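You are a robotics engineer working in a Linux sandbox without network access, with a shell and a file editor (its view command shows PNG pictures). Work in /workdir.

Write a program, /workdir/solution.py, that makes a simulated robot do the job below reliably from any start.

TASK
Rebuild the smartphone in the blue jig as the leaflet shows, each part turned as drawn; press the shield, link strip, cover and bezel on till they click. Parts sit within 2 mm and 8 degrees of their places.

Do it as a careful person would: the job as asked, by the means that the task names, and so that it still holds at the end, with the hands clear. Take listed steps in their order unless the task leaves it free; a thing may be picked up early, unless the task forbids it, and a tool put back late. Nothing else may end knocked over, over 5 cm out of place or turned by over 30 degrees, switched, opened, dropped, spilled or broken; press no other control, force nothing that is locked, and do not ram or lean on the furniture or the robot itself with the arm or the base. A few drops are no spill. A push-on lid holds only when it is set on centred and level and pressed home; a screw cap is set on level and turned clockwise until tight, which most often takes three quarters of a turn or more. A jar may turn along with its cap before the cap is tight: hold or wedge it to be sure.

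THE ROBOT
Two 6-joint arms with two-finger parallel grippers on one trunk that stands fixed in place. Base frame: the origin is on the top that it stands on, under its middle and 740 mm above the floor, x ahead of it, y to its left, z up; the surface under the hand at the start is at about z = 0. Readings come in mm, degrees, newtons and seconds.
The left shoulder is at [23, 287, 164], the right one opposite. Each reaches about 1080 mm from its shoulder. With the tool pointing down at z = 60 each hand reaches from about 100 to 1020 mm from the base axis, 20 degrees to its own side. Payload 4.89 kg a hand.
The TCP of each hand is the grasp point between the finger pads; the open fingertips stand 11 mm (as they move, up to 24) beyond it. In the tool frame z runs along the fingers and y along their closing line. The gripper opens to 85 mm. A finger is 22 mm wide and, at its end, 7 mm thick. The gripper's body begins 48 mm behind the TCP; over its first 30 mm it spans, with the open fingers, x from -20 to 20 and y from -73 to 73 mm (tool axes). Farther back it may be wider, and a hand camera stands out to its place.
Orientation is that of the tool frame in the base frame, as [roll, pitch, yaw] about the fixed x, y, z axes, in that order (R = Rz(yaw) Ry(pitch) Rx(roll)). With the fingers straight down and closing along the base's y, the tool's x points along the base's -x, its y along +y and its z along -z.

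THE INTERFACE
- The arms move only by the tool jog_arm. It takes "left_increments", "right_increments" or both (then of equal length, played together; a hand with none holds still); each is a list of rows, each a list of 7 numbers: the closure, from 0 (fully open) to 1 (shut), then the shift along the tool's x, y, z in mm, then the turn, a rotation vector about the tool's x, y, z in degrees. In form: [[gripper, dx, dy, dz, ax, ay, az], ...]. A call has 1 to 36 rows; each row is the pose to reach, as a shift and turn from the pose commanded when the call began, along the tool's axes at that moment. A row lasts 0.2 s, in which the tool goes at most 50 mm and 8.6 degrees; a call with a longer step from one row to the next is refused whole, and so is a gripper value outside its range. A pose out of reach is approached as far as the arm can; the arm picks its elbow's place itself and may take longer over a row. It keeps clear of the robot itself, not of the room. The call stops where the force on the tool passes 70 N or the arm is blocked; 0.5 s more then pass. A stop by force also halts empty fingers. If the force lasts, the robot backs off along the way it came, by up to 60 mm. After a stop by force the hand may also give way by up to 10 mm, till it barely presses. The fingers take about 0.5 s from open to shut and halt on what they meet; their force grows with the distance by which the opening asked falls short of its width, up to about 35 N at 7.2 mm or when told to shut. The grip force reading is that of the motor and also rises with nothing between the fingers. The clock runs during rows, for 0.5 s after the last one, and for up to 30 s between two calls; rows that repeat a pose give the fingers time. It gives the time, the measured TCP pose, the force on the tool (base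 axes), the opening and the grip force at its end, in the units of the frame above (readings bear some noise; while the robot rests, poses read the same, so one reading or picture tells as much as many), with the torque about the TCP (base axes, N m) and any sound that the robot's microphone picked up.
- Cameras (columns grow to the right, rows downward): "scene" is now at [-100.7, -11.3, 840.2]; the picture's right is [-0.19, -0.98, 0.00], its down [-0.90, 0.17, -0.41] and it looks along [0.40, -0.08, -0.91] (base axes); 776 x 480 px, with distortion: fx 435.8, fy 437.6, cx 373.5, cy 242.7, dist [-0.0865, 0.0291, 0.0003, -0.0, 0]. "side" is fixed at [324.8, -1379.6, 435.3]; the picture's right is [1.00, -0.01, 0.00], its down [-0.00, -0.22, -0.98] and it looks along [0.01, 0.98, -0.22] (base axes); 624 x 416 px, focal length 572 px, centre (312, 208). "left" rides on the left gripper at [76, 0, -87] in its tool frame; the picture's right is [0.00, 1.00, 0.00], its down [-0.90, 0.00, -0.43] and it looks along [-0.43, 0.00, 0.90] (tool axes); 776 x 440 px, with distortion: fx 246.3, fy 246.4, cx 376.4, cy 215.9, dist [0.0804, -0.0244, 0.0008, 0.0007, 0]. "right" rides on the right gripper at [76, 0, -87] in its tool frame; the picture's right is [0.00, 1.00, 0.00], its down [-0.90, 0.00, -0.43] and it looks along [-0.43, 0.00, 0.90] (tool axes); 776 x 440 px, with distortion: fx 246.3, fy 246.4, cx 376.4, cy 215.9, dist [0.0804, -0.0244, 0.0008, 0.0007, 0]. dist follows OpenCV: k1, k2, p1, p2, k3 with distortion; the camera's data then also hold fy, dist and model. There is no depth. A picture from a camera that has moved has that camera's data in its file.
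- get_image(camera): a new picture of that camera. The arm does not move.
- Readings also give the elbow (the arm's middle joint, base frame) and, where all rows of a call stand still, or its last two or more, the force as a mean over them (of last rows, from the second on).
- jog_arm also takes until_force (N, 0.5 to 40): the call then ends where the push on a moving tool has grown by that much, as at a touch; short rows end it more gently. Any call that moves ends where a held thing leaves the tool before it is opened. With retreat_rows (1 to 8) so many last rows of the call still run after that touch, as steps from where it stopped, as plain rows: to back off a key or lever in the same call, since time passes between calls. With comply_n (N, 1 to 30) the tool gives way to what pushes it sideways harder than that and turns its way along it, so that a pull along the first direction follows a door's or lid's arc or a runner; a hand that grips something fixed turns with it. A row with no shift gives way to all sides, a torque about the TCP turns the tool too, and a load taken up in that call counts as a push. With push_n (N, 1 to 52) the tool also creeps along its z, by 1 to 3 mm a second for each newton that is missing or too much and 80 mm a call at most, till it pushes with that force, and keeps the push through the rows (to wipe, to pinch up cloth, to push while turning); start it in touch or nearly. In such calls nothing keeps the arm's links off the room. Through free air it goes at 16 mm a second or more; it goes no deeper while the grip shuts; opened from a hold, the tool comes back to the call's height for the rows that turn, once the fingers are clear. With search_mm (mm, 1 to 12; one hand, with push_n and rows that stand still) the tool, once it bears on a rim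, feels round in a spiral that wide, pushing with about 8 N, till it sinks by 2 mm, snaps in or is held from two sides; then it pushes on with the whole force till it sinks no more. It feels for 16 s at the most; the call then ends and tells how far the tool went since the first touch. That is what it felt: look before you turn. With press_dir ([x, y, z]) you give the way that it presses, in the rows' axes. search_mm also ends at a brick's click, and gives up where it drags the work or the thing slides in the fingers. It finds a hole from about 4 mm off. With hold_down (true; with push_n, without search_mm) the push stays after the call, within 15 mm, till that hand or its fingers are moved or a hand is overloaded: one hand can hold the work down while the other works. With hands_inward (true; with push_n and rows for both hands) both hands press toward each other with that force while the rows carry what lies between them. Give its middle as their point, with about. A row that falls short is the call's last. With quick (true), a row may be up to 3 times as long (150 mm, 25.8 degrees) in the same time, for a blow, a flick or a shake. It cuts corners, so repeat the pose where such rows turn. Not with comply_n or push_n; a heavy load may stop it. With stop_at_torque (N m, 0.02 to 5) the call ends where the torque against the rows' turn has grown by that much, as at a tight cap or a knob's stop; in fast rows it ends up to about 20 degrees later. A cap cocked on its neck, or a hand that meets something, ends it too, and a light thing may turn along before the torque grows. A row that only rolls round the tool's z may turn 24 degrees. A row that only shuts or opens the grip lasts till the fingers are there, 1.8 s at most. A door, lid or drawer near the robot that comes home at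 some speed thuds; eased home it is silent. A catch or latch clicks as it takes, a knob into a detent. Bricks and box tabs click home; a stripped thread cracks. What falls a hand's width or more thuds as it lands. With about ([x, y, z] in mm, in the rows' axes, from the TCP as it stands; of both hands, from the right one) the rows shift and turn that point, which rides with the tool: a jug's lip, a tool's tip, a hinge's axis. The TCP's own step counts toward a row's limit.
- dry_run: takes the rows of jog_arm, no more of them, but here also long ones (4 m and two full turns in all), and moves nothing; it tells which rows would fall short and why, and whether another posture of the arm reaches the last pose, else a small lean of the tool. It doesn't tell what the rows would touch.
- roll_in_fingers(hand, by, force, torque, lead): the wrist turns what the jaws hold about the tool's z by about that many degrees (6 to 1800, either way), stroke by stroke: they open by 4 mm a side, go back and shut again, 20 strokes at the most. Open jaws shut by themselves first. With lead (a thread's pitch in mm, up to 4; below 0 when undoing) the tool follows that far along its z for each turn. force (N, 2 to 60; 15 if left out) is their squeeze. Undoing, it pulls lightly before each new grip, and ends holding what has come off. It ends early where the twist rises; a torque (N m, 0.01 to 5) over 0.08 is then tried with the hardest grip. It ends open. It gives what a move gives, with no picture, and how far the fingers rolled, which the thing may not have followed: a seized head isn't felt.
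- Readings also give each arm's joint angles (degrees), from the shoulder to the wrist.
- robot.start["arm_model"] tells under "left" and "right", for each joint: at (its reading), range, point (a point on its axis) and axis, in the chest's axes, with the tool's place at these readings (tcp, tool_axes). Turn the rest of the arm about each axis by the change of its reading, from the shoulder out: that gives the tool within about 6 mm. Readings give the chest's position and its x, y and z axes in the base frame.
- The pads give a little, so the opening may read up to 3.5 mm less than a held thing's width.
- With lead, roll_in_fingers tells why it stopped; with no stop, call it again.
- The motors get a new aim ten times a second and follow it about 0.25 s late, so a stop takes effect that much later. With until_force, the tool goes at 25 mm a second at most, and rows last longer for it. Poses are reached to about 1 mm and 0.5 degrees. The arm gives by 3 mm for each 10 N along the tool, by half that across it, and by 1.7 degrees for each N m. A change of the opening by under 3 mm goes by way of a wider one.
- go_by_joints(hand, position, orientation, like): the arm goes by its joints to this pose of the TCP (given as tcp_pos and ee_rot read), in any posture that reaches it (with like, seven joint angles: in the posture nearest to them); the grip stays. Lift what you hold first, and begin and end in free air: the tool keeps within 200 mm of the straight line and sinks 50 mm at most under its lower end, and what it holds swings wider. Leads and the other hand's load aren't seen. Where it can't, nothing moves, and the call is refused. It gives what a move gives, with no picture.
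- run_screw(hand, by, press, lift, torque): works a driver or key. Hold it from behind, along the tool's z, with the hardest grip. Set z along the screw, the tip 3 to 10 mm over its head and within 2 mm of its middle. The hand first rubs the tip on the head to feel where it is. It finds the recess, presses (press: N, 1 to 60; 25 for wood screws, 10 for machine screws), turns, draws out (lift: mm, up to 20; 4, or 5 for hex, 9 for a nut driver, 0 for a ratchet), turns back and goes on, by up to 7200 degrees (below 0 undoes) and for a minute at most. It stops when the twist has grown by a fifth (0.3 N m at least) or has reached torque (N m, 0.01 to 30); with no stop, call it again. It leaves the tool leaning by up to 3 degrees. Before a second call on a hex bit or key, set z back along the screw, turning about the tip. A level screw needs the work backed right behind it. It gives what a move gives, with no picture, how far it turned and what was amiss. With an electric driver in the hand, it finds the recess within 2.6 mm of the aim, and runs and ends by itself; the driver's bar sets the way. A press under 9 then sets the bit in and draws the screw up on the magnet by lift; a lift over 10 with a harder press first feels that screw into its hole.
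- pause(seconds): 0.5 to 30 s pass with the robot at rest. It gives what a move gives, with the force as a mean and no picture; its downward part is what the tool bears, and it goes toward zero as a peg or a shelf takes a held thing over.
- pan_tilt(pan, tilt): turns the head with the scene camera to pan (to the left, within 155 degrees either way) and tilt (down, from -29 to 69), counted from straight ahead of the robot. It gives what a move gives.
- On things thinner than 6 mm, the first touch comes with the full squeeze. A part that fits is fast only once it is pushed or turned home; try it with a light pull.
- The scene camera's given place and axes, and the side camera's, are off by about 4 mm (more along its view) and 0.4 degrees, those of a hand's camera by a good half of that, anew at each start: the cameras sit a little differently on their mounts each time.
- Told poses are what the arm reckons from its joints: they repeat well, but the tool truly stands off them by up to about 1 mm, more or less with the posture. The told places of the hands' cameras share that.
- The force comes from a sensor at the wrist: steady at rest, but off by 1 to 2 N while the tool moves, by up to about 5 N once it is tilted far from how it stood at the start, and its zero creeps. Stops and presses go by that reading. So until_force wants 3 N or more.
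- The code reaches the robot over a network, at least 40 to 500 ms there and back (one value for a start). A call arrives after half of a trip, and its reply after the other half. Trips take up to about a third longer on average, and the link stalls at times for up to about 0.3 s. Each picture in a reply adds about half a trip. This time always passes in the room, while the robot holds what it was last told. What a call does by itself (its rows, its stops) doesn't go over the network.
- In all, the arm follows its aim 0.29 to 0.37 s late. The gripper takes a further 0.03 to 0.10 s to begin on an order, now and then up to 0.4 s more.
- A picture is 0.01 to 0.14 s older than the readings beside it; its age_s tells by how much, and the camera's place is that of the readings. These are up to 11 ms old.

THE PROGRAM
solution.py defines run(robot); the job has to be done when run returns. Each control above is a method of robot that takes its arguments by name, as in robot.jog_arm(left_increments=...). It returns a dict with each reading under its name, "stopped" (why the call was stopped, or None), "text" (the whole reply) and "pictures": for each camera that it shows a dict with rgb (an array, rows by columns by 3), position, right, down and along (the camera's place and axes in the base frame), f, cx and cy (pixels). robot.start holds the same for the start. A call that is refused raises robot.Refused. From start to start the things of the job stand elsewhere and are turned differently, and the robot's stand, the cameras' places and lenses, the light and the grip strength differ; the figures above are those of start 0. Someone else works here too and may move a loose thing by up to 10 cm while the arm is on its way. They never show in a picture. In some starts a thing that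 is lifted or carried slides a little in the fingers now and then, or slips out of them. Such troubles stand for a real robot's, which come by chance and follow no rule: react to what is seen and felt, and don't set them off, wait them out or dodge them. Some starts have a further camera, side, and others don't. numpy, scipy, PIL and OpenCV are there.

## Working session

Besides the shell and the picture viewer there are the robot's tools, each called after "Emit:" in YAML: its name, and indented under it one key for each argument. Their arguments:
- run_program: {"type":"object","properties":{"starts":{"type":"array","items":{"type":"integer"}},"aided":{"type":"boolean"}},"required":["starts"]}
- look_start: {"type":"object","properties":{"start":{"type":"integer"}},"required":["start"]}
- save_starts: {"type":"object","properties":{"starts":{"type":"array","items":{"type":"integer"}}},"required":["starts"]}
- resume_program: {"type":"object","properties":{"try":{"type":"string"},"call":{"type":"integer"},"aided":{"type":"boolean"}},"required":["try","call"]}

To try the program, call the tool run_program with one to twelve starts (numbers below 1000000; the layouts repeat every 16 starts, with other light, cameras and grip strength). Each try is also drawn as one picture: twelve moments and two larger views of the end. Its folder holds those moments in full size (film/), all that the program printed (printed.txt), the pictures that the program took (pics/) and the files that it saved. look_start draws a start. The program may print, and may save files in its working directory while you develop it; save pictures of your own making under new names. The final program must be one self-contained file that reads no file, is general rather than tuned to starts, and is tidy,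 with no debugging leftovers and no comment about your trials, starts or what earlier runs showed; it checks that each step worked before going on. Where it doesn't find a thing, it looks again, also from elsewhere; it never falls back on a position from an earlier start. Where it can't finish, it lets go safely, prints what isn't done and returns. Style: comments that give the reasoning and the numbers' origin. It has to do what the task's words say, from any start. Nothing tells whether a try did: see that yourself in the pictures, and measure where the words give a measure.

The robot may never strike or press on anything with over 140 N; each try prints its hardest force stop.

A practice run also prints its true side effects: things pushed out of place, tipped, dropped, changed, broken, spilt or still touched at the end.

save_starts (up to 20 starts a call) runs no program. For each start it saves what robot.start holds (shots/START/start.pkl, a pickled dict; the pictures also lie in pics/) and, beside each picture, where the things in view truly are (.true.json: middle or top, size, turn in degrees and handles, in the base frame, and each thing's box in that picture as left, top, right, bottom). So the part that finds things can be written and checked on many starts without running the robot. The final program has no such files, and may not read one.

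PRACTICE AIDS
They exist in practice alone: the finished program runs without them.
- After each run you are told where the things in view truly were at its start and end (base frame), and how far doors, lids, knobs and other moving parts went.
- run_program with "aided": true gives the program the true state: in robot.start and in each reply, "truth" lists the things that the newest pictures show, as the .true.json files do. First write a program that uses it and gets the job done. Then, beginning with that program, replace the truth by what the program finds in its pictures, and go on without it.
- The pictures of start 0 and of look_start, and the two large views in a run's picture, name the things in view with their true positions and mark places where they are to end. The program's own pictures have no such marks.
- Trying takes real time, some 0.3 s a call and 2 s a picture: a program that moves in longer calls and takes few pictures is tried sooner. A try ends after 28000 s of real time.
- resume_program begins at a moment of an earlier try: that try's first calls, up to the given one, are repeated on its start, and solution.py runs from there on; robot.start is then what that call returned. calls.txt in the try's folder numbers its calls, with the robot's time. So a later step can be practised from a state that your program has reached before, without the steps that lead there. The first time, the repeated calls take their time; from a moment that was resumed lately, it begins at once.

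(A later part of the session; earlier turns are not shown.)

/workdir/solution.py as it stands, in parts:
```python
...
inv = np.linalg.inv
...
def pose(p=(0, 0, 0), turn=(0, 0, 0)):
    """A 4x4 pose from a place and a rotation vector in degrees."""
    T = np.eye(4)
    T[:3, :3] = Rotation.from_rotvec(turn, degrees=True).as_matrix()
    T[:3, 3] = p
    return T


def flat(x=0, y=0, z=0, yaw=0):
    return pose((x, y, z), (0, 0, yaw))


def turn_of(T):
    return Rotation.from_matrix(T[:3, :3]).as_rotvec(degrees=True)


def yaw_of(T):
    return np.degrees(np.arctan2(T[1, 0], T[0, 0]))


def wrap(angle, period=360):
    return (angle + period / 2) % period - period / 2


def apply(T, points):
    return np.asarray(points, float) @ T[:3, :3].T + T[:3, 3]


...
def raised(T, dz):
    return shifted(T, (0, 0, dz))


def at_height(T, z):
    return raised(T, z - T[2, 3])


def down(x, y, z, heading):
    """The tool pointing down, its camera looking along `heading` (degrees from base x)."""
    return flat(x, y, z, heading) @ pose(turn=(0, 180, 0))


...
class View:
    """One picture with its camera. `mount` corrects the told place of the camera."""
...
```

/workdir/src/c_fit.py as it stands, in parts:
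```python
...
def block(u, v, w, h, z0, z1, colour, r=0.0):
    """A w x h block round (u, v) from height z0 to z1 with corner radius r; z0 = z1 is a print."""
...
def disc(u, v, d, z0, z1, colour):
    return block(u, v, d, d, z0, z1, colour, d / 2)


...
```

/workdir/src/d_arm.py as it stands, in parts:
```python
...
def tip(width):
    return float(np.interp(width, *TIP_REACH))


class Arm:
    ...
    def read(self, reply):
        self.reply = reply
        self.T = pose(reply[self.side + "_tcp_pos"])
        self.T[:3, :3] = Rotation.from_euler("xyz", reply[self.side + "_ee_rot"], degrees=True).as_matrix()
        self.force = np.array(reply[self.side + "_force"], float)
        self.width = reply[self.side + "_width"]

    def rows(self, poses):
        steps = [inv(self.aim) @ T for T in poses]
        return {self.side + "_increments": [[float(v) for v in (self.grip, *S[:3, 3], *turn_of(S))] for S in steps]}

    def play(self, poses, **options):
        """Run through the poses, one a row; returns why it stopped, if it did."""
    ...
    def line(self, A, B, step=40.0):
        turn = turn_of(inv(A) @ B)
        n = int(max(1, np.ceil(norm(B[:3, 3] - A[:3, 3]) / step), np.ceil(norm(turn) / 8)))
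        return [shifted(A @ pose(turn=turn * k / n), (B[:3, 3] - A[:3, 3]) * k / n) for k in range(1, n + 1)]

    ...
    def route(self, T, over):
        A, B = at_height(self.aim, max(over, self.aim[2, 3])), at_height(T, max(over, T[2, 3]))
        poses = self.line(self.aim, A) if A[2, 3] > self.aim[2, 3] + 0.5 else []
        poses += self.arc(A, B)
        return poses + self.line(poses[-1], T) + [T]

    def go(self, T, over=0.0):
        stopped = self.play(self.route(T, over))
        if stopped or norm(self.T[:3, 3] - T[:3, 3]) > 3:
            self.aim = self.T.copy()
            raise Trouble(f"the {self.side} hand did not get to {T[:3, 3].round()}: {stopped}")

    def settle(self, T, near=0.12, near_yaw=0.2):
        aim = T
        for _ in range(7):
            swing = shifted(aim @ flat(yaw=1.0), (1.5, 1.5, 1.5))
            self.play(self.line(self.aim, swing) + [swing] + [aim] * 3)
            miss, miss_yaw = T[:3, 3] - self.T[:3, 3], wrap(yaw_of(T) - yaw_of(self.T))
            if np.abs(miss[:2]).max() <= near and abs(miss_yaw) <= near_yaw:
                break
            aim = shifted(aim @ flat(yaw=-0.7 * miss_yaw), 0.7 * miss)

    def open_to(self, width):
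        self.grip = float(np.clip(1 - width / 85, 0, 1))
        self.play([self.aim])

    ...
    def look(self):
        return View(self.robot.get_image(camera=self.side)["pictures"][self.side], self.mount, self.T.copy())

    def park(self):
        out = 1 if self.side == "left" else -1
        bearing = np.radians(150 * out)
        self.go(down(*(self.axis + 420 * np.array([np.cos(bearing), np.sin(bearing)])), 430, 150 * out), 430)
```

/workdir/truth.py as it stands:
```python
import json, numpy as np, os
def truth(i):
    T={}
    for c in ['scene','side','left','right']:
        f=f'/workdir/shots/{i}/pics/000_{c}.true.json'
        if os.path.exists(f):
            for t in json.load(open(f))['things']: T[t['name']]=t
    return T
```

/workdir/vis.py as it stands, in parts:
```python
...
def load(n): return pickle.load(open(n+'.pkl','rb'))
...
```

View /workdir/tmp/a.png

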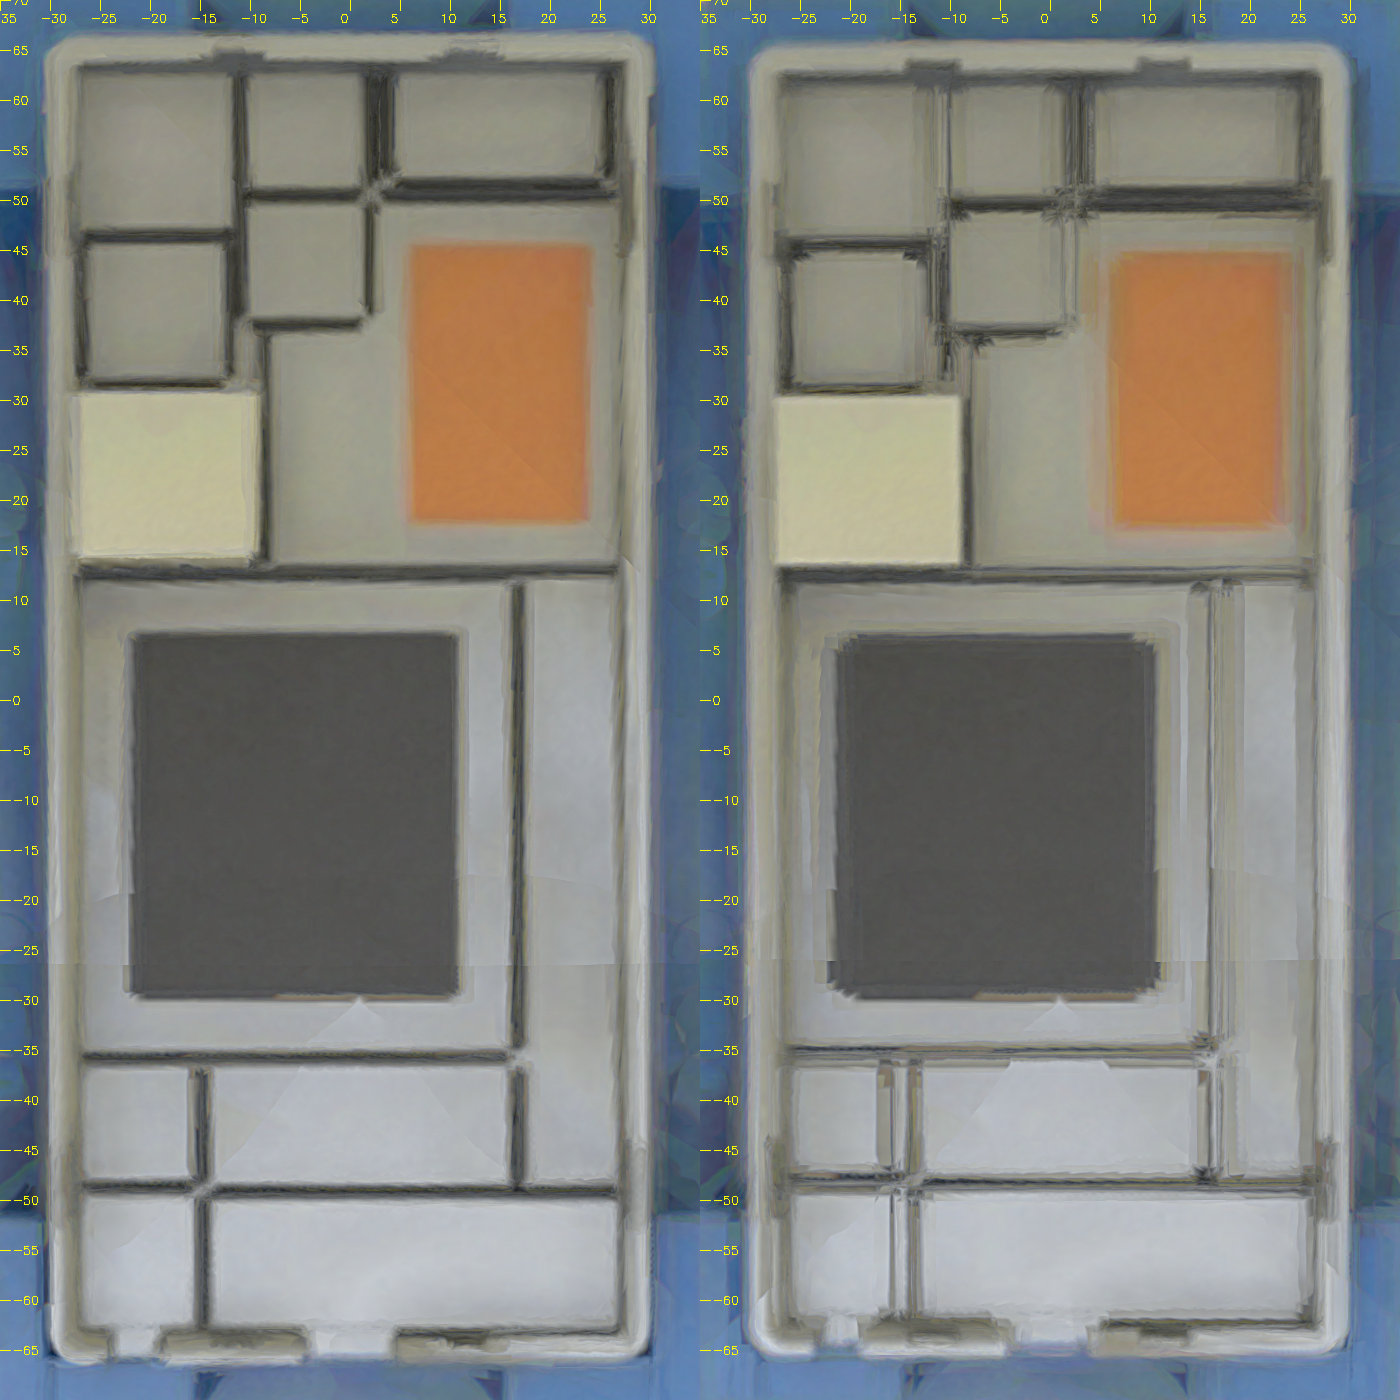

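```bash
cd /workdir; cat > src/e_parts.py <<'E'


BLACK, STEEL, GOLD, GREEN = (45, 45, 45), (175, 172, 155), (205, 165, 70), (30, 115, 65)
BLUE, LENS, ORANGE, RED = (40, 85, 170), (40, 65, 110), (215, 120, 45), (175, 40, 40)
YELLOW, WHITE, GREY, TEAL = (220, 200, 60), (215, 215, 205), (85, 85, 90), (15, 110, 105)


def prints(z, colour, w, h, *places):
    return [face for u, v in places or [(0, 0)] for face in block(u, v, w, h, z, z, colour)]


def dots(z, colour, d, *places):
    return [face for u, v in places or [(0, 0)] for face in disc(u, v, d, z, z, colour)]


class Part:
    def __init__(self, name, faces, seat, across, width, tips, clear, at=(0, 0)):
        self.name, self.faces, self.seat = name, faces, flat(*seat)
        self.across, self.width, self.tips, self.clear, self.at = across, width, tips, clear, at

    def grasp(self):
        """The tool's pose in the part's frame when it grips."""
        return down(*self.at, self.tips + tip(self.width), 90 if self.across == "u" else 0)


PADS = prints(0, BLACK, 33, 37, (-5.6, -11.5)) + prints(0, ORANGE, 18, 28, (14.9, 31.95))

CHARGING = Part("charging board",
                block(0, 0, 40.1, 11.8, 0.4, 1.6, GREEN) + block(-6.7, -2.1, 8.4, 7.8, 1.6, 3.6, STEEL)
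                + prints(2.5, GOLD, 6.3, 3.3, (14.95, 0)),
                (6.4, -56.2, 0), "v", 12, -0.3, 3.6)
LOGIC = Part("logic board",
             block(5.45, 0, 22.8, 35.2, 0.4, 1.7, GREEN)[:1] + block(0, -6.4, 33.7, 22.4, 0.4, 1.7, GREEN)
             + prints(1.7, GREEN, 22.8, 35.2, (5.45, 0)) + block(5.15, 11.2, 10.5, 9.5, 1.7, 3.6, BLACK)
             + prints(2.4, GOLD, 6.3, 3.3, (11.95, -13.05)) + block(-5.1, -7.1, 18.8, 14.6, 1.7, 3.5, GOLD)
             + prints(3.8, BLACK, 10.9, 10.9, (-5.1, -7.1)),
             (9.4, 31.8, 0), "v", 35.5, 0.0, 1.9, (4, 0))
LARGE = Part("large camera",
             block(0, 0, 15.1, 15.1, 0.4, 3.7, STEEL) + disc(0, 0, 10.8, 3.7, 4.8, BLACK) + dots(5.3, LENS, 7)
             + dots(5.6, BLACK, 2.8),
             (-19.35, 55.2, 0), "u", 15, 1.5, 3.6)
SMALL = Part("small camera",
             block(0, 0, 12.7, 12.6, 0.2, 3.5, BLACK) + disc(0, 0, 9.3, 3.5, 4.8, BLACK) + dots(5.2, LENS, 5.8)
             + dots(5.7, BLACK, 2.4),
             (-19.35, 39.1, 0), "u", 13, 1.5, 4.2)
EARPIECE = Part("earpiece",
                block(0, 0, 19.4, 9.2, 0, 4, BLACK) + prints(4.2, STEEL, 13.2, 7.3)
                + prints(4.2, GOLD, 1.8, 6.2, (-8.25, 0), (8.25, 0)),
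                (14.95, 57.7, 0), "v", 9.5, 1.8, 4.3)
SELFIE = Part("selfie camera", block(0, 0, 11, 11, 0.4, 3.7, ORANGE) + prints(4.1, STEEL, 7, 7),
              (-4.35, 57.1, 0), "v", 11, 1.6, 4.5, (3, 0))
FLASH = Part("flash", block(0, 0, 11.1, 11.1, 0.3, 3.8, WHITE) + dots(4.4, YELLOW, 6.4),
             (-4.35, 44.1, 0), "v", 11, 1.6, 4.7, (3, 0))
MOTOR = Part("vibration motor", disc(0, 0, 11, 0.2, 3.6, STEEL) + dots(4.2, BLUE, 8.6),
             (-21.35, -42.4, 0), "u", 11, 1.5, 3.6)
SOCKET = Part("headphone socket", block(0, 0, 10.7, 12.2, 0.4, 4, BLUE) + prints(4.6, GOLD, 9, 3.1, (0, 4.1)),
              (-21.35, -56.1, 0), "u", 11, 1.8, 3.6)
SPEAKER = Part("loudspeaker",
               block(0, 0, 29.1, 10.9, 0, 4.1, BLACK) + prints(4.5, STEEL, 16, 8.7)
               + dots(4.5, RED, 4.1, (-11.35, 0), (11.35, 0)),
               (0.95, -42.5, 0), "v", 11.5, 2.0, 4.3)
BATTERY = Part("battery",
               block(0, 0, 42.2, 46.1, 0.5, 4, BLACK) + prints(4.3, YELLOW, 40.6, 5.8, (0, 19.1))
               + prints(4.3, ORANGE, 10.6, 8.6, (10.9, 17.5)),
               (-5.6, -11.5, 0), "u", 42.5, 1.8, 3.6)
STRIP = Part("link strip",
             block(0, 0, 8.2, 70.4, 1.2, 1.9, ORANGE) + block(0, 37.7, 7.5, 5.3, 1, 2.1, STEEL)
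             + block(0, -37.7, 7.5, 5.3, 1, 2.1, STEEL),
             (21.35, -18.75, 2.0), "u", 8, 0.3, 4.9)
SHIELD = Part("steel shield",
              block(0, 0, 22.2, 18.3, 1.6, 2.4, STEEL)
              + dots(2.5, BLACK, 0.9, *[(u, v) for u in (-7, 0, 7) for v in (-4.95, 4.95)]),
              (4.3, 24.7, 1.7), "u", 22, 0.6, 4.9)
COVER = Part("back cover", block(0, 0, 59.6, 131.8, 0, 3.6, TEAL, 3.2) + prints(3.8, GREY, 25, 27.5, (-13, 46.9)),
             (0, 0, 2.5), "u", 60, 0.0, 4.0)
BEZEL = Part("camera bezel",
             block(0, 0, 29.1, 31.7, 1.6, 3.3, BLACK, 2) + dots(4, STEEL, 11.8, (-6.6, 7.8))
             + dots(4, LENS, 10.1, (-6.6, 7.8)) + dots(4, STEEL, 10.25, (-6.55, -8.3))
             + dots(4, LENS, 8.45, (-6.55, -8.3)) + prints(4, YELLOW, 4.2, 13, (8.35, -3.3)),
             (-13, 46.9, 5), "u", 29.5, 1.8, 7.5)
TRAY = Part("SIM tray",
            block(0.9, 0, 20.2, 13.6, 0.3, 1.4, GREY) + prints(1.7, GOLD, 12.4, 8.8, (2.2, 0))
            + block(-9.6, 0, 1.5, 15.9, -0.3, 2.2, RED),
            (-21, 22.3, 0.5), "v", 15, -1.0, 0, (-16, 0))
PARTS = [CHARGING, LOGIC, SMALL, LARGE, EARPIECE, SELFIE, FLASH, MOTOR, SOCKET, SPEAKER, BATTERY, STRIP, SHIELD,
         COVER, BEZEL, TRAY]
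E
python3 - <<'E'
s=open('/workdir/src/d_arm.py').read()
a=s.index('    def settle('); b=s.index('    def open_to(')
s=s[:a]+'''    def trim(self, goal, point, near=0.45):
        """Bring `point` (tool frame) to where it is when the tool stands at `goal`.

        The arm moves in steps of 1 mm and 0.5 degrees, and each step of 1 mm scatters by 0.2 mm.
        So it bobs until chance leaves it near, and leans to cover the rest: 0.2 mm a step."""
        def miss():
            return apply(goal, point) - apply(self.T, point)
        for _ in range(12):
            if np.abs(miss()).max() <= near:
                break
            self.play([raised(goal, 1.5)] * 2 + [goal] * 3)
        for _ in range(2):
            lever = self.T[:3, :3] @ point
            lean = np.degrees(np.cross(lever, miss() * [1, 1, 0]) / (lever @ lever))
            lean[2] = wrap(yaw_of(goal) - yaw_of(self.T))
            if np.abs(lean).max() < 0.3:
                break
            self.play([pose(self.T[:3, 3]) @ pose(turn=lean) @ pose(-self.T[:3, 3]) @ self.T] * 3)
        return miss()

'''+s[b:]
s=s.replace('''        return View(self.robot.get_image(camera=self.side)["pictures"][self.side], self.mount, self.T.copy())
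''','''        view = View(self.robot.get_image(camera=self.side)["pictures"][self.side], self.mount, self.T.copy())
        w = self.width / 2
        for s in (1, -1):
            finger = [(-0.3, tip(self.width) + 0.5), (8, tip(self.width) + 0.5), (-0.3, -22), (22, -22)]
            links = [(w - 6, -22), (w + 22, -22), (10, -70), (75, -70)]
            view.hidden.append(apply(self.T, [(x, s * (w + y), z) for x in (-12, 12) for y, z in finger]))
            view.hidden.append(apply(self.T, [(x, s * y, z) for x in (-20, 20) for y, z in links]))
        view.hidden.append(apply(self.T, [(x, y, z) for x in (-38, 38) for y in (-40, 40) for z in (-70, -50)]))
        return view
''')
s=s.replace("return poses + self.line(poses[-1], T) + [T]","return poses + self.line(poses[-1], T) + [T] * 2")
open('/workdir/src/d_arm.py','w').write(s)
E
cat > src/z_dev.py <<'E'


import pickle
np.set_printoptions(suppress=True, linewidth=200, precision=2)
FIX = pose((-1.42, -2.41, 1.08), (-0.62, 0.03, -0.15))
FRAME = flat(326.72, -79.1, 23.05, -90.01)
WHERE = {"charging board": (185.2, -289.6, -84), "logic board": (312.6, 156.3, -56.3), "small camera": (219, 167.3, -60.4),
         "large camera": (284.8, 205, -56), "earpiece": (340.2, 107.4, -59.4), "selfie camera": (255, 123.7, -55.7),
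         "flash": (282.6, 74.8, -64.5), "vibration motor": (305.8, -272, -85), "headphone socket": (251.8, -277.2, -87.6),
         "loudspeaker": (231, -351.5, -81.6), "battery": (371.6, -243.8, -80.8), "link strip": (277.3, -224.5, -84.6),
         "steel shield": (229, 44.3, -60.6), "back cover": (344.6, -340.7, -84.6), "camera bezel": (147.5, 127, -60.5),
         "SIM tray": (160.4, 59.8, -60.6)}
N = [0]
def keep(arm, tag):
    v = arm.look(); N[0] += 1
    pickle.dump(v.__dict__, open(f"{N[0]:03d}_{tag.replace(' ', '_')}.pkl", "wb"))
    return v
def six(T): return np.r_[T[:3, 3], turn_of(T)]
def refine(views, faces, G, spread):
    x, P = fit(views, lambda x: (faces, [inv(v.T) @ G @ pose(x[:3], x[3:]) for v in views]), spread)
    return G @ pose(x[:3], x[3:])
def pick(L, part):
    x, y, yaw = WHERE[part.name]; G = flat(x, y, 13, yaw)
    T = raised(G @ part.grasp(), 12)
    L.grip = max(0, 1 - (part.width + 22) / 85)
    L.go(raised(T, 4) @ pose((-70, 0, 0)), 75); a = keep(L, part.name + " a")
    L.go(T); b = keep(L, part.name + " b")
    G = refine([a, b], part.faces, G, [3, 3, 2, .01, .01, 3]); print(part.name, "at", six(G))
    T = G @ part.grasp()
    L.grip = max(0, 1 - (part.width + 8) / 85)
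    L.go(T); print(" trim", L.trim(T, np.array([0, 0, 24.]), 0.4))
    L.grip = 1 - (part.width - 2.5) / 85; L.play([L.aim] * 4)
    print(" grip", L.width, L.reply["left_gripper_force"], L.force)
    H = inv(L.T) @ G
    L.go(raised(L.aim, 8)); c = keep(L, part.name + " c")
    G2 = refine([c], part.faces, L.T @ H, [2, 2, .01, .01, .01, 4]); print(" shift in hand", six(inv(L.T @ H) @ G2), L.width)
    return inv(L.T) @ G2
def place(L, part, H, seat=None):
    seat = FRAME @ (part.seat if seat is None else seat)
    T = at_height(seat @ inv(H), FRAME[2, 3] + part.clear + tip(part.width))
    L.go(raised(T, 6), 75); d = keep(L, part.name + " d")
    G2 = refine([d], part.faces, L.T @ H, [2, 2, .01, .01, .01, 4]); print(" shift in hand", six(inv(L.T @ H) @ G2), L.width)
    H = inv(L.T) @ G2
    T = at_height(seat @ inv(H), FRAME[2, 3] + part.clear + tip(part.width))
    L.go(T); print(" trim", L.trim(T, H[:3, 3]), "force", L.force, "at", six(inv(seat) @ L.T @ H))
    L.grip = 1 - (part.width + 3) / 85; L.play([L.aim] * 3); print(" sound", L.reply.get("sound"))
    check(L, part, seat)
def check(L, part, seat):
    T = raised(seat @ part.grasp(), 14)
    L.go(raised(L.aim, 10)); L.grip = 0
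    L.go(T); e = keep(L, part.name + " e")
    L.go(T @ pose((-70, 0, 0))); f = keep(L, part.name + " f")
    G = refine([e, f], part.faces, seat, [2, 2, 2, 4, 4, 5]); print(" seated", six(inv(seat) @ G))
    return G
def run(robot):
    L, R = Arm(robot, "left"), Arm(robot, "right"); L.mount = FIX
    R.park(); L.go(down(400, 150, 400, 0), 400)
    for part in PARTS[:11]:
        place(L, part, pick(L, part))
    print(L.reply["text"])
E
cat > mk.sh <<'E'
#!/bin/bash
cd /workdir; cat src/[a-y]_*.py ${1:-src/z_dev.py} > solution.py; python3 -c "import ast;ast.parse(open('solution.py').read())"; wc -l solution.py
E
chmod +x mk.sh; ./mk.sh
```

```text
482 solution.py
```

Emit:
run_program:
  starts: [0]

```text
start 0: the program crashed; ended at 18 s after 4 calls; force stops 0; side effects: none; picture: runs/009_start0/film.png
truly, at the start (base frame, mm): large camera middle [285.0, 204.0, 16.0], turned -56.0 degrees; small camera middle [219.0, 167.0, 16.0], turned -60.0 degrees; selfie camera middle [255.0, 123.0, 15.0], turned -56.0 degrees; flash module middle [283.0, 74.0, 15.0], turned -65.0 degrees; earpiece middle [340.0, 107.0, 15.0], turned -59.0 degrees; loudspeaker middle [231.0, -352.0, 15.0], turned -82.0 degrees; headphone socket middle [252.0, -278.0, 15.0], turned -88.0 degrees; flat battery middle [372.0, -245.0, 15.0], turned -81.0 degrees; charging board middle [185.0, -291.0, 15.0], turned -84.0 degrees; logic board middle [313.0, 155.0, 15.0], turned -56.0 degrees; sim tray middle [161.0, 58.0, 14.0], turned -60.0 degrees; steel shield middle [229.0, 43.0, 14.0], turned -60.0 degrees; link strip middle [278.0, -226.0, 14.0], turned -85.0 degrees; back cover middle [345.0, -342.0, 15.0], turned -85.0 degrees; camera bezel middle [148.0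, 126.0, 15.0], turned -60.0 degrees; smartphone leaflet middle [589.0, -69.0, 133.0], turned -100.0 degrees
truly, at the end (base frame, mm): flash module middle [283.0, 74.0, 15.0], turned -65.0 degrees; earpiece middle [340.0, 107.0, 15.0], turned -59.0 degrees; loudspeaker middle [231.0, -352.0, 15.0], turned -82.0 degrees; headphone socket middle [252.0, -278.0, 15.0], turned -88.0 degrees; flat battery middle [372.0, -245.0, 15.0], turned -81.0 degrees; charging board middle [185.0, -291.0, 15.0], turned -84.0 degrees; logic board middle [313.0, 155.0, 15.0], turned -56.0 degrees; steel shield middle [229.0, 43.0, 14.0], turned -60.0 degrees; link strip middle [278.0, -226.0, 14.0], turned -85.0 degrees; back cover middle [345.0, -342.0, 15.0], turned -85.0 degrees; camera bezel middle [148.0, 126.0, 15.0], turned -60.0 degrees; parts rest middle [284.0, -297.0, 8.0], turned -85.0 degrees; silicone pad middle [308.0, -575.0, 16.0], turned 0.0 degrees; smartphone frame middle [327.0, -80.0, 23.0], turned -90.0 degrees; phone board middle [385.0, -620.0, 7.0], turned -90.0 degrees; new screen middle [308.0, -665.0, 14.0], turned -180.0 degrees
Traceback (most recent call last):
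  File "solution.py", line 481, in run
    place(L, part, pick(L, part))
                   ~~~~^^^^^^^^^
  File "solution.py", line 448, in pick
    L.go(raised(T, 4) @ pose((-70, 0, 0)), 75); a = keep(L, part.name + " a")
    ~~~~^^^^^^^^^^^^^^^^^^^^^^^^^^^^^^^^^^^^^^
  File "solution.py", line 292, in go
    raise Trouble(f"the {self.side} hand did not get to {T[:3, 3].round()}: {stopped}")
<run_path>.Trouble: the left hand did not get to [ 193. -359.   53.]: None
```

```bash
cd /workdir; cat runs/009_start0/calls.txt | cut -c1-600
```

```text
1 8.0 s jog_arm
2 10.8 s jog_arm
3 13.6 s jog_arm
4 18.2 s jog_arm
```

View /workdir/runs/009_start0/film.png

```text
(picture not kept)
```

```bash
cd /workdir; python3 - <<'E'
from truth import truth
import pickle
out={}
for i in range(16):
    T=truth(i); out[i]={k:(t['centre'][0],t['centre'][1],t['yaw']) for k,t in T.items() if t['centre'][2]<20 and t['size'][0]<70 and t.get('foot_top_z',[0])[0] in (12,13)}
    print(i,len(out[i]),{k[:8]:v for k,v in out[i].items() if v[0]<200})
pickle.dump(out,open('tmp/layouts.pkl','wb'))
E
cat > src/z_dry.py <<'E'

def run(robot):
    L, R = Arm(robot, "left"), Arm(robot, "right")
    R.park(); L.go(down(400, 150, 400, 0), 400)
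    L.go(down(300, -200, 100, -84))
    for T in (down(193, -359, 53, -84), down(185, -290, 37, -84), down(185, -290, 37, 6), down(193, -359, 100, -84)):
        print(robot.dry_run(**L.rows([T]))["text"])
    L.play(L.route(down(193, -359, 53, -84), 75)); print(L.reply["text"])
    L.play([L.aim] * 3); print(L.reply["text"])
E
./mk.sh src/z_dry.py
```

```text
0 15 {'charging': (185.0, -291.0, -84.0), 'sim tray': (161.0, 58.0, -60.0), 'camera b': (148.0, 126.0, -60.0)}
1 16 {'charging': (190.0, -195.0, -113.0), 'sim tray': (189.0, 127.0, -93.0)}
2 16 {'loudspea': (144.0, -293.0, -74.0), 'headphon': (155.0, -217.0, -81.0), 'charging': (90.0, -238.0, -77.0), 'sim tray': (107.0, 123.0, -90.0), 'steel sh': (159.0, 76.0, -90.0), 'link str': (173.0, -162.0, -77.0), 'camera b': (129.0, 188.0, -90.0)}
3 16 {'charging': (177.0, -256.0, -98.0), 'sim tray': (156.0, 115.0, -103.0), 'steel sh': (196.0, 58.0, -103.0), 'camera b': (192.0, 174.0, -103.0)}
4 15 {'charging': (162.0, -251.0, -78.0), 'sim tray': (100.0, 153.0, -88.0), 'steel sh': (154.0, 109.0, -88.0), 'camera b': (119.0, 219.0, -88.0)}
5 16 {'charging': (171.0, -259.0, -71.0)}
6 16 {}
7 15 {'sim tray': (159.0, 49.0, -64.0), 'camera b': (151.0, 117.0, -64.0)}
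8 15 {'loudspea': (124.0, -286.0, -65.0), 'headphon': (123.0, -209.0, -71.0), 'charging': (62.0, -240.0, -67.0), 'sim tray': (186.0, 106.0, -67.0), 'link str': (131.0, -151.0, -68.0), 'camera b': (180.0, 175.0, -67.0)}
9 15 {'loudspea': (93.0, -248.0, -102.0), 'headphon': (138.0, -186.0, -108.0), 'charging': (71.0, -174.0, -104.0), 'link str': (180.0, -145.0, -105.0)}
10 16 {'sim tray': (161.0, 129.0, -86.0), 'camera b': (178.0, 195.0, -86.0)}
11 15 {'loudspea': (171.0, -273.0, -88.0), 'charging': (132.0, -206.0, -91.0), 'sim tray': (166.0, 182.0, -97.0), 'camera b': (196.0, 243.0, -97.0)}
12 15 {'charging': (170.0, -263.0, -72.0)}
13 16 {'charging': (168.0, -207.0, -91.0), 'sim tray': (165.0, 87.0, -82.0), 'camera b': (179.0, 154.0, -82.0)}
14 16 {'charging': (183.0, -198.0, -97.0), 'sim tray': (199.0, 119.0, -96.0)}
15 14 {'loudspea': (176.0, -278.0, -79.0), 'charging': (128.0, -218.0, -82.0), 'sim tray': (193.0, 185.0, -105.0)}
431 solution.py
```

Emit:
run_program:
  starts: [0]

```text
start 0: the program ran to its end; ended at 22 s after 10 calls; force stops 0; side effects: none; picture: runs/010_start0/film.png
truly, at the start (base frame, mm): large camera middle [285.0, 204.0, 16.0], turned -56.0 degrees; small camera middle [219.0, 167.0, 16.0], turned -60.0 degrees; selfie camera middle [255.0, 123.0, 15.0], turned -56.0 degrees; flash module middle [283.0, 74.0, 15.0], turned -65.0 degrees; earpiece middle [340.0, 107.0, 15.0], turned -59.0 degrees; loudspeaker middle [231.0, -352.0, 15.0], turned -82.0 degrees; headphone socket middle [252.0, -278.0, 15.0], turned -88.0 degrees; flat battery middle [372.0, -245.0, 15.0], turned -81.0 degrees; charging board middle [185.0, -291.0, 15.0], turned -84.0 degrees; logic board middle [313.0, 155.0, 15.0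], turned -56.0 degrees; sim tray middle [161.0, 58.0, 14.0], turned -60.0 degrees; steel shield middle [229.0, 43.0, 14.0], turned -60.0 degrees; link strip middle [278.0, -226.0, 14.0], turned -85.0 degrees; back cover middle [345.0, -342.0, 15.0], turned -85.0 degrees; camera bezel middle [148.0, 126.0, 15.0], turned -60.0 degrees; smartphone leaflet middle [589.0, -69.0, 133.0], turned -100.0 degrees
truly, at the end (base frame, mm): flash module middle [283.0, 74.0, 15.0], turned -65.0 degrees; earpiece middle [340.0, 107.0, 15.0], turned -59.0 degrees; loudspeaker middle [231.0, -352.0, 15.0], turned -82.0 degrees; headphone socket middle [252.0, -278.0, 15.0], turned -88.0 degrees; flat battery middle [372.0, -245.0, 15.0], turned -81.0 degrees; charging board middle [185.0, -291.0, 15.0], turned -84.0 degrees; logic board middle [313.0, 155.0, 15.0], turned -56.0 degrees; steel shield middle [229.0, 43.0, 14.0], turned -60.0 degrees; link strip middle [278.0, -226.0, 14.0], turned -85.0 degrees; back cover middle [345.0, -342.0, 15.0], turned -85.0 degrees; camera bezel middle [148.0, 126.0, 15.0], turned -60.0 degrees; parts rest middle [284.0, -297.0, 8.0], turned -85.0 degrees; silicone pad middle [308.0, -575.0, 16.0], turned 0.0 degrees; smartphone frame middle [327.0, -80.0, 23.0], turned -90.0 degrees; phone board middle [385.0, -620.0, 7.0], turned -90.0 degrees; new screen middle [308.0, -665.0, 14.0], turned -180.0 degrees
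left hand would fall short: row 1 (row 1: the arm would meet the robot's body; short by 8.0 mm and 0.0 degrees; no clear posture reaches the last pose from here; it does with the tool turned by [-3.0, 30.0, 0.0] degrees about the base axes)
every row is in reach
every row is in reach
left hand would fall short: row 1 (row 1: the arm would meet the other arm; short by 6.0 mm and 0.0 degrees; no clear posture reaches the last pose from here; it does with the tool turned by [-2.0, 15.0, 0.0] degrees about the base axes)
t: 20.1
left_tcp_pos: [194.9, -355.9, 75.3]
left_ee_rot: [180.0, -0.1, 96.1]
left_force: [0.5, 0.1, 0.3]
left_torque: [-0.01, 0.08, 0.01]
left_width: 85.1
left_gripper_force: 0.1
left_joint angles: [70.3, 46.8, 0.0, 63.8, 110.4, 90.0, -13.5]
left_elbow: [158.1, 126.0, 455.0]
left hand out of reach, approached as far as the arm can: row 6 (row 6: the arm would meet the robot's body; short by 4.0 mm and 0.0 degrees)
right_tcp_pos: [-304.6, -629.5, 429.7]
right_ee_rot: [179.9, -0.2, 30.0]
right_force: [0.1, -0.4, 0.1]
right_torque: [0.05, 0.01, 0.0]
right_width: 85.1
right_gripper_force: 0.1
right_joint angles: [-168.7, -11.1, 0.0, 87.6, 76.3, 89.9, -18.7]
right_elbow: [141.7, -411.0, 580.9]
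left joints allow a turn about the tool's z of: [140.0, 0.0]
chest position: [0.1, -0.1, 164.0]
chest axes: [[1.0, 0.0, 0.0], [0.0, 1.0, 0.0], [0.0, 0.0, 1.0]]
head pan, tilt: [-10.8, 65.7]
t: 21.5
left_tcp_pos: [195.2, -355.8, 75.6]
left_ee_rot: [-179.9, 0.0, 96.1]
left_force: [0.3, 0.2, 0.3]
left_mean force: [0.44, 0.13, 0.21]
left_torque: [-0.03, 0.06, 0.0]
left_width: 85.1
left_gripper_force: 0.0
left_joint angles: [70.3, 46.7, 0.0, 64.0, 110.6, 89.9, -13.6]
left_elbow: [158.1, 127.0, 456.0]
right_tcp_pos: [-304.5, -629.5, 429.7]
right_ee_rot: [179.9, -0.2, 30.0]
right_force: [0.0, -0.4, 0.6]
right_mean force: [-0.18, -0.23, 0.19]
right_torque: [0.06, 0.0, 0.0]
right_width: 85.1
right_gripper_force: 0.0
right_joint angles: [-168.7, -11.1, 0.0, 87.6, 76.3, 89.9, -18.7]
right_elbow: [141.7, -411.0, 580.9]
left joints allow a turn about the tool's z of: [140.0, 0.0]
chest position: [0.1, -0.1, 164.0]
chest axes: [[1.0, 0.0, 0.0], [0.0, 1.0, 0.0], [0.0, 0.0, 1.0]]
head pan, tilt: [-10.8, 65.7]
```

```bash
cd /workdir; cat runs/010_start0/printed.txt | cut -c1-900
```

```text
left hand would fall short: row 1 (row 1: the arm would meet the robot's body; short by 8.0 mm and 0.0 degrees; no clear posture reaches the last pose from here; it does with the tool turned by [-3.0, 30.0, 0.0] degrees about the base axes)
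every row is in reach
every row is in reach
left hand would fall short: row 1 (row 1: the arm would meet the other arm; short by 6.0 mm and 0.0 degrees; no clear posture reaches the last pose from here; it does with the tool turned by [-2.0, 15.0, 0.0] degrees about the base axes)
t: 20.1
left_tcp_pos: [194.9, -355.9, 75.3]
left_ee_rot: [180.0, -0.1, 96.1]
left_force: [0.5, 0.1, 0.3]
left_torque: [-0.01, 0.08, 0.01]
left_width: 85.1
left_gripper_force: 0.1
left_joint angles: [70.3, 46.8, 0.0, 63.8, 110.4, 90.0, -13.5]
left_elbow: [158.1, 126.0, 455.0]
left hand out of reach, approached as far as the arm can: row 6 (row 6: the arm would meet the robot's body; short by 4.0 mm and 0.0 degrees)
right_tcp_pos: [-304.6, -629.5, 429.7]
right_ee_rot: [179.9, -0.2, 30.0]
right_force: [0.1, -0.4, 0.1]
right_torque: [0.05, 0.01, 0.0]
right_width: 85.1
right_gripper_force: 0.1
right_joint angles: [-168.7, -11.1, 0.0, 87.6, 76.3, 89.9, -18.7]
right_elbow: [141.7, -411.0, 580.9]
left joints allow a turn about the tool's z of: [140.0, 0.0]
chest position: [0.1, -0.1, 164.0]
chest axes: [[1.0, 0.0, 0.0], [0.0, 1.0, 0.0], [0.0, 0.0, 1.0]]
head pan, tilt: [-10.8, 65.7]
t: 21.5
left_tcp_pos: [195.2, -355.8, 75.6]
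left_ee_rot: [-179.9, 0.0, 96.1]
left_force: [0.3, 0.2, 0.3]
left_mean force: [0.44, 0.13, 0.21]
left_torque: [-0.03, 0.06, 0.0]
left_width: 85.1
left_gripper_force: 0.0
left_joint angles: [70.3, 46.7, 0.0, 64.0, 110.6, 89.9, -13.6]
left_elbow: [158.1, 127.0, 456.0]
right_tcp_pos: [-304.5, -629.5, 429.7]
right_ee_rot: [179.9, -0.2, 30.0]
right_force: [0.0, -0.4, 0.6]
right_mean force: [-0.18, -0.23, 0.19]
right_torque: [0.06, 0.0, 0.0]
right_width: 85.1
right_gripper_force: 0.0
right_joint angles: [-168.7, -11.1, 0.0, 87.6, 76.3, 89.9, -18.7]
right_elbow: [141.7, -411.0, 580.9]
left joints allow a turn about the tool's z of: [140.0, 0.0]
chest position: [0.1, -0.1, 164.0]
chest axes: [[1.0, 0.0, 0.0], [0.0, 1.0, 0.0], [0.0, 0.0, 1.0]]
head pan, tilt: [-10.8, 65.7]
```

```bash
cd /workdir; python3 - <<'E'
import pickle
L=pickle.load(open('tmp/layouts.pkl','rb'))
import numpy as np
near={i:{k:v for k,v in d.items() if v[0]<200 or np.hypot(v[0]-60,abs(v[1])-420)<270} for i,d in L.items()}
open('src/z_dry.py','w').write('''
NEAR=%r
import re
def why(robot, A, T):
    t = robot.dry_run(**A.rows([at_height(T, 100), T]))["text"]
    return "ok" if "every row" in t else "/".join(re.findall(r"row \\d: ([^;]*); short by ([\\d.]*)", t)[-1])
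def run(robot):
    L, R = Arm(robot, "left"), Arm(robot, "right")
    for A, B in ((L, R), (R, L)):
        B.park(); A.go(down(400, 150 if A is L else -150, 400, 0), 400)
        A.go(down(300, 0, 100, 0))
        for i, d in NEAR.items():
            for k, (x, y, yaw) in d.items():
                if A is R and not (y > 0 and np.hypot(x - 60, y - 420) < 260) and not (y < 0 and np.hypot(x - 60, y + 420) > 230): continue
                r = [why(robot, A, down(x, y, 37, yaw + dh)) for dh in (0, 90, 180)]
                if r != ["ok"] * 3: print(A.side, i, k, (x, y, yaw), r)
'''%near)
E
./mk.sh src/z_dry.py
```

```text
438 solution.py
```

Emit:
run_program:
  starts: [0]

```text
start 0: the program ran to its end; ended at 87 s after 330 calls; force stops 0; side effects: none; picture: runs/011_start0/film.png
truly, at the start (base frame, mm): large camera middle [285.0, 204.0, 16.0], turned -56.0 degrees; small camera middle [219.0, 167.0, 16.0], turned -60.0 degrees; selfie camera middle [255.0, 123.0, 15.0], turned -56.0 degrees; flash module middle [283.0, 74.0, 15.0], turned -65.0 degrees; earpiece middle [340.0, 107.0, 15.0], turned -59.0 degrees; loudspeaker middle [231.0, -352.0, 15.0], turned -82.0 degrees; headphone socket middle [252.0, -278.0, 15.0], turned -88.0 degrees; flat battery middle [372.0, -245.0, 15.0], turned -81.0 degrees; charging board middle [185.0, -291.0, 15.0], turned -84.0 degrees; logic board middle [313.0, 155.0, 15.0], turned -56.0 degrees; sim tray middle [161.0, 58.0, 14.0], turned -60.0 degrees; steel shield middle [229.0, 43.0, 14.0], turned -60.0 degrees; link strip middle [278.0, -226.0, 14.0], turned -85.0 degrees; back cover middle [345.0, -342.0, 15.0], turned -85.0 degrees; camera bezel middle [148.0, 126.0, 15.0],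 turned -60.0 degrees; smartphone leaflet middle [589.0, -69.0, 133.0], turned -100.0 degrees
truly, at the end (base frame, mm): large camera middle [285.0, 204.0, 16.0], turned -56.0 degrees; small camera middle [219.0, 167.0, 16.0], turned -60.0 degrees; selfie camera middle [255.0, 123.0, 15.0], turned -56.0 degrees; flash module middle [283.0, 74.0, 15.0], turned -65.0 degrees; earpiece middle [340.0, 107.0, 15.0], turned -59.0 degrees; vibration motor middle [306.0, -273.0, 15.0], turned -86.0 degrees; loudspeaker middle [231.0, -352.0, 15.0], turned -82.0 degrees; headphone socket middle [252.0, -278.0, 15.0], turned -88.0 degrees; flat battery middle [372.0, -245.0, 15.0], turned -81.0 degrees; charging board middle [185.0, -291.0, 15.0], turned -84.0 degrees; logic board middle [313.0, 155.0, 15.0], turned -56.0 degrees; sim tray middle [161.0, 58.0, 14.0], turned -60.0 degrees; steel shield middle [229.0, 43.0, 14.0], turned -60.0 degrees; link strip middle [278.0, -226.0, 14.0], turned -85.0 degrees; back cover middle [345.0, -342.0, 15.0], turned -85.0 degrees; camera bezel middle [148.0, 126.0, 15.0], turned -60.0 degrees
left 2 loudspeaker (144.0, -293.0, -74.0) ['ok', 'ok', 'joint 6 at its end (1 is at the shoulder)/7.0']
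left 2 charging board (90.0, -238.0, -77.0) ['ok', 'ok', 'joint 6 at its end (1 is at the shoulder)/8.0']
left 4 camera bezel (119.0, 219.0, -88.0) ["the arm would meet the robot's body/29.0", "the arm would meet the robot's body/33.0", "the arm would meet the robot's body/29.0"]
left 5 loudspeaker (230.0, -308.0, -68.0) ['ok', 'ok', 'joint 6 at its end (1 is at the shoulder)/7.0']
left 5 charging board (171.0, -259.0, -71.0) ['ok', 'ok', 'joint 6 at its end (1 is at the shoulder)/7.0']
left 7 loudspeaker (277.0, -353.0, -59.0) ['ok', 'ok', 'joint 6 at its end (1 is at the shoulder)/25.0']
left 7 charging board (211.0, -313.0, -62.0) ['ok', 'ok', 'joint 6 at its end (1 is at the shoulder)/24.0']
left 8 loudspeaker (124.0, -286.0, -65.0) ["the arm would meet the robot's body/7.0", 'ok', 'joint 6 at its end (1 is at the shoulder)/33.0']
left 8 headphone socket (123.0, -209.0, -71.0) ['ok', 'ok', 'joint 6 at its end (1 is at the shoulder)/12.0']
left 8 charging board (62.0, -240.0, -67.0) ['ok', 'ok', 'joint 6 at its end (1 is at the shoulder)/38.0']
left 8 link strip (131.0, -151.0, -68.0) ['ok', 'ok', 'joint 6 at its end (1 is at the shoulder)/10.0']
left 11 camera bezel (196.0, 243.0, -97.0) ["the arm would meet the robot's body/18.0", "the arm would meet the robot's body/54.0", "the arm would meet the robot's body/18.0"]
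left 12 loudspeaker (229.0, -314.0, -69.0) ['ok', 'ok', 'joint 6 at its end (1 is at the shoulder)/5.0']
left 12 charging board (170.0, -263.0, -72.0) ['ok', 'ok', 'joint 6 at its end (1 is at the shoulder)/5.0']
```

```bash
cd /workdir; cat runs/011_start0/printed.txt | cut -c1-300
```

```text
left 2 loudspeaker (144.0, -293.0, -74.0) ['ok', 'ok', 'joint 6 at its end (1 is at the shoulder)/7.0']
left 2 charging board (90.0, -238.0, -77.0) ['ok', 'ok', 'joint 6 at its end (1 is at the shoulder)/8.0']
left 4 camera bezel (119.0, 219.0, -88.0) ["the arm would meet the robot's body/29.0", "the arm would meet the robot's body/33.0", "the arm would meet the robot's body/29.0"]
left 5 loudspeaker (230.0, -308.0, -68.0) ['ok', 'ok', 'joint 6 at its end (1 is at the shoulder)/7.0']
left 5 charging board (171.0, -259.0, -71.0) ['ok', 'ok', 'joint 6 at its end (1 is at the shoulder)/7.0']
left 7 loudspeaker (277.0, -353.0, -59.0) ['ok', 'ok', 'joint 6 at its end (1 is at the shoulder)/25.0']
left 7 charging board (211.0, -313.0, -62.0) ['ok', 'ok', 'joint 6 at its end (1 is at the shoulder)/24.0']
left 8 loudspeaker (124.0, -286.0, -65.0) ["the arm would meet the robot's body/7.0", 'ok', 'joint 6 at its end (1 is at the shoulder)/33.0']
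left 8 headphone socket (123.0, -209.0, -71.0) ['ok', 'ok', 'joint 6 at its end (1 is at the shoulder)/12.0']
left 8 charging board (62.0, -240.0, -67.0) ['ok', 'ok', 'joint 6 at its end (1 is at the shoulder)/38.0']
left 8 link strip (131.0, -151.0, -68.0) ['ok', 'ok', 'joint 6 at its end (1 is at the shoulder)/10.0']
left 11 camera bezel (196.0, 243.0, -97.0) ["the arm would meet the robot's body/18.0", "the arm would meet the robot's body/54.0", "the arm would meet the robot's body/18.0"]
left 12 loudspeaker (229.0, -314.0, -69.0) ['ok', 'ok', 'joint 6 at its end (1 is at the shoulder)/5.0']
left 12 charging board (170.0, -263.0, -72.0) ['ok', 'ok', 'joint 6 at its end (1 is at the shoulder)/5.0']
```

```bash
cd /workdir; python3 - <<'E'
s=open('/workdir/src/d_arm.py').read()
s=s.replace('''    def go(self''','''    def reaches(self, T, over):
        poses = self.route(T, over)
        return "fall short" not in self.robot.dry_run(**self.rows(poses[::-1 - len(poses) // 36][::-1]))["text"]

    def go(self''')
open('/workdir/src/d_arm.py','w').write(s)
s=open('/workdir/src/z_dev.py').read()
s=s.replace('''    L.go(raised(T, 4) @ pose((-70, 0, 0)), 75); a''','''    A = next(A for A in (raised(T, 4) @ pose(turn=(0, 0, t)) @ pose((-70, 0, 0)) for t in (0, -90, 90)) if L.reaches(A, 75))
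    L.go(A, 75); a''')
open('/workdir/src/z_dev.py','w').write(s)
E
./mk.sh
```

```text
487 solution.py
```

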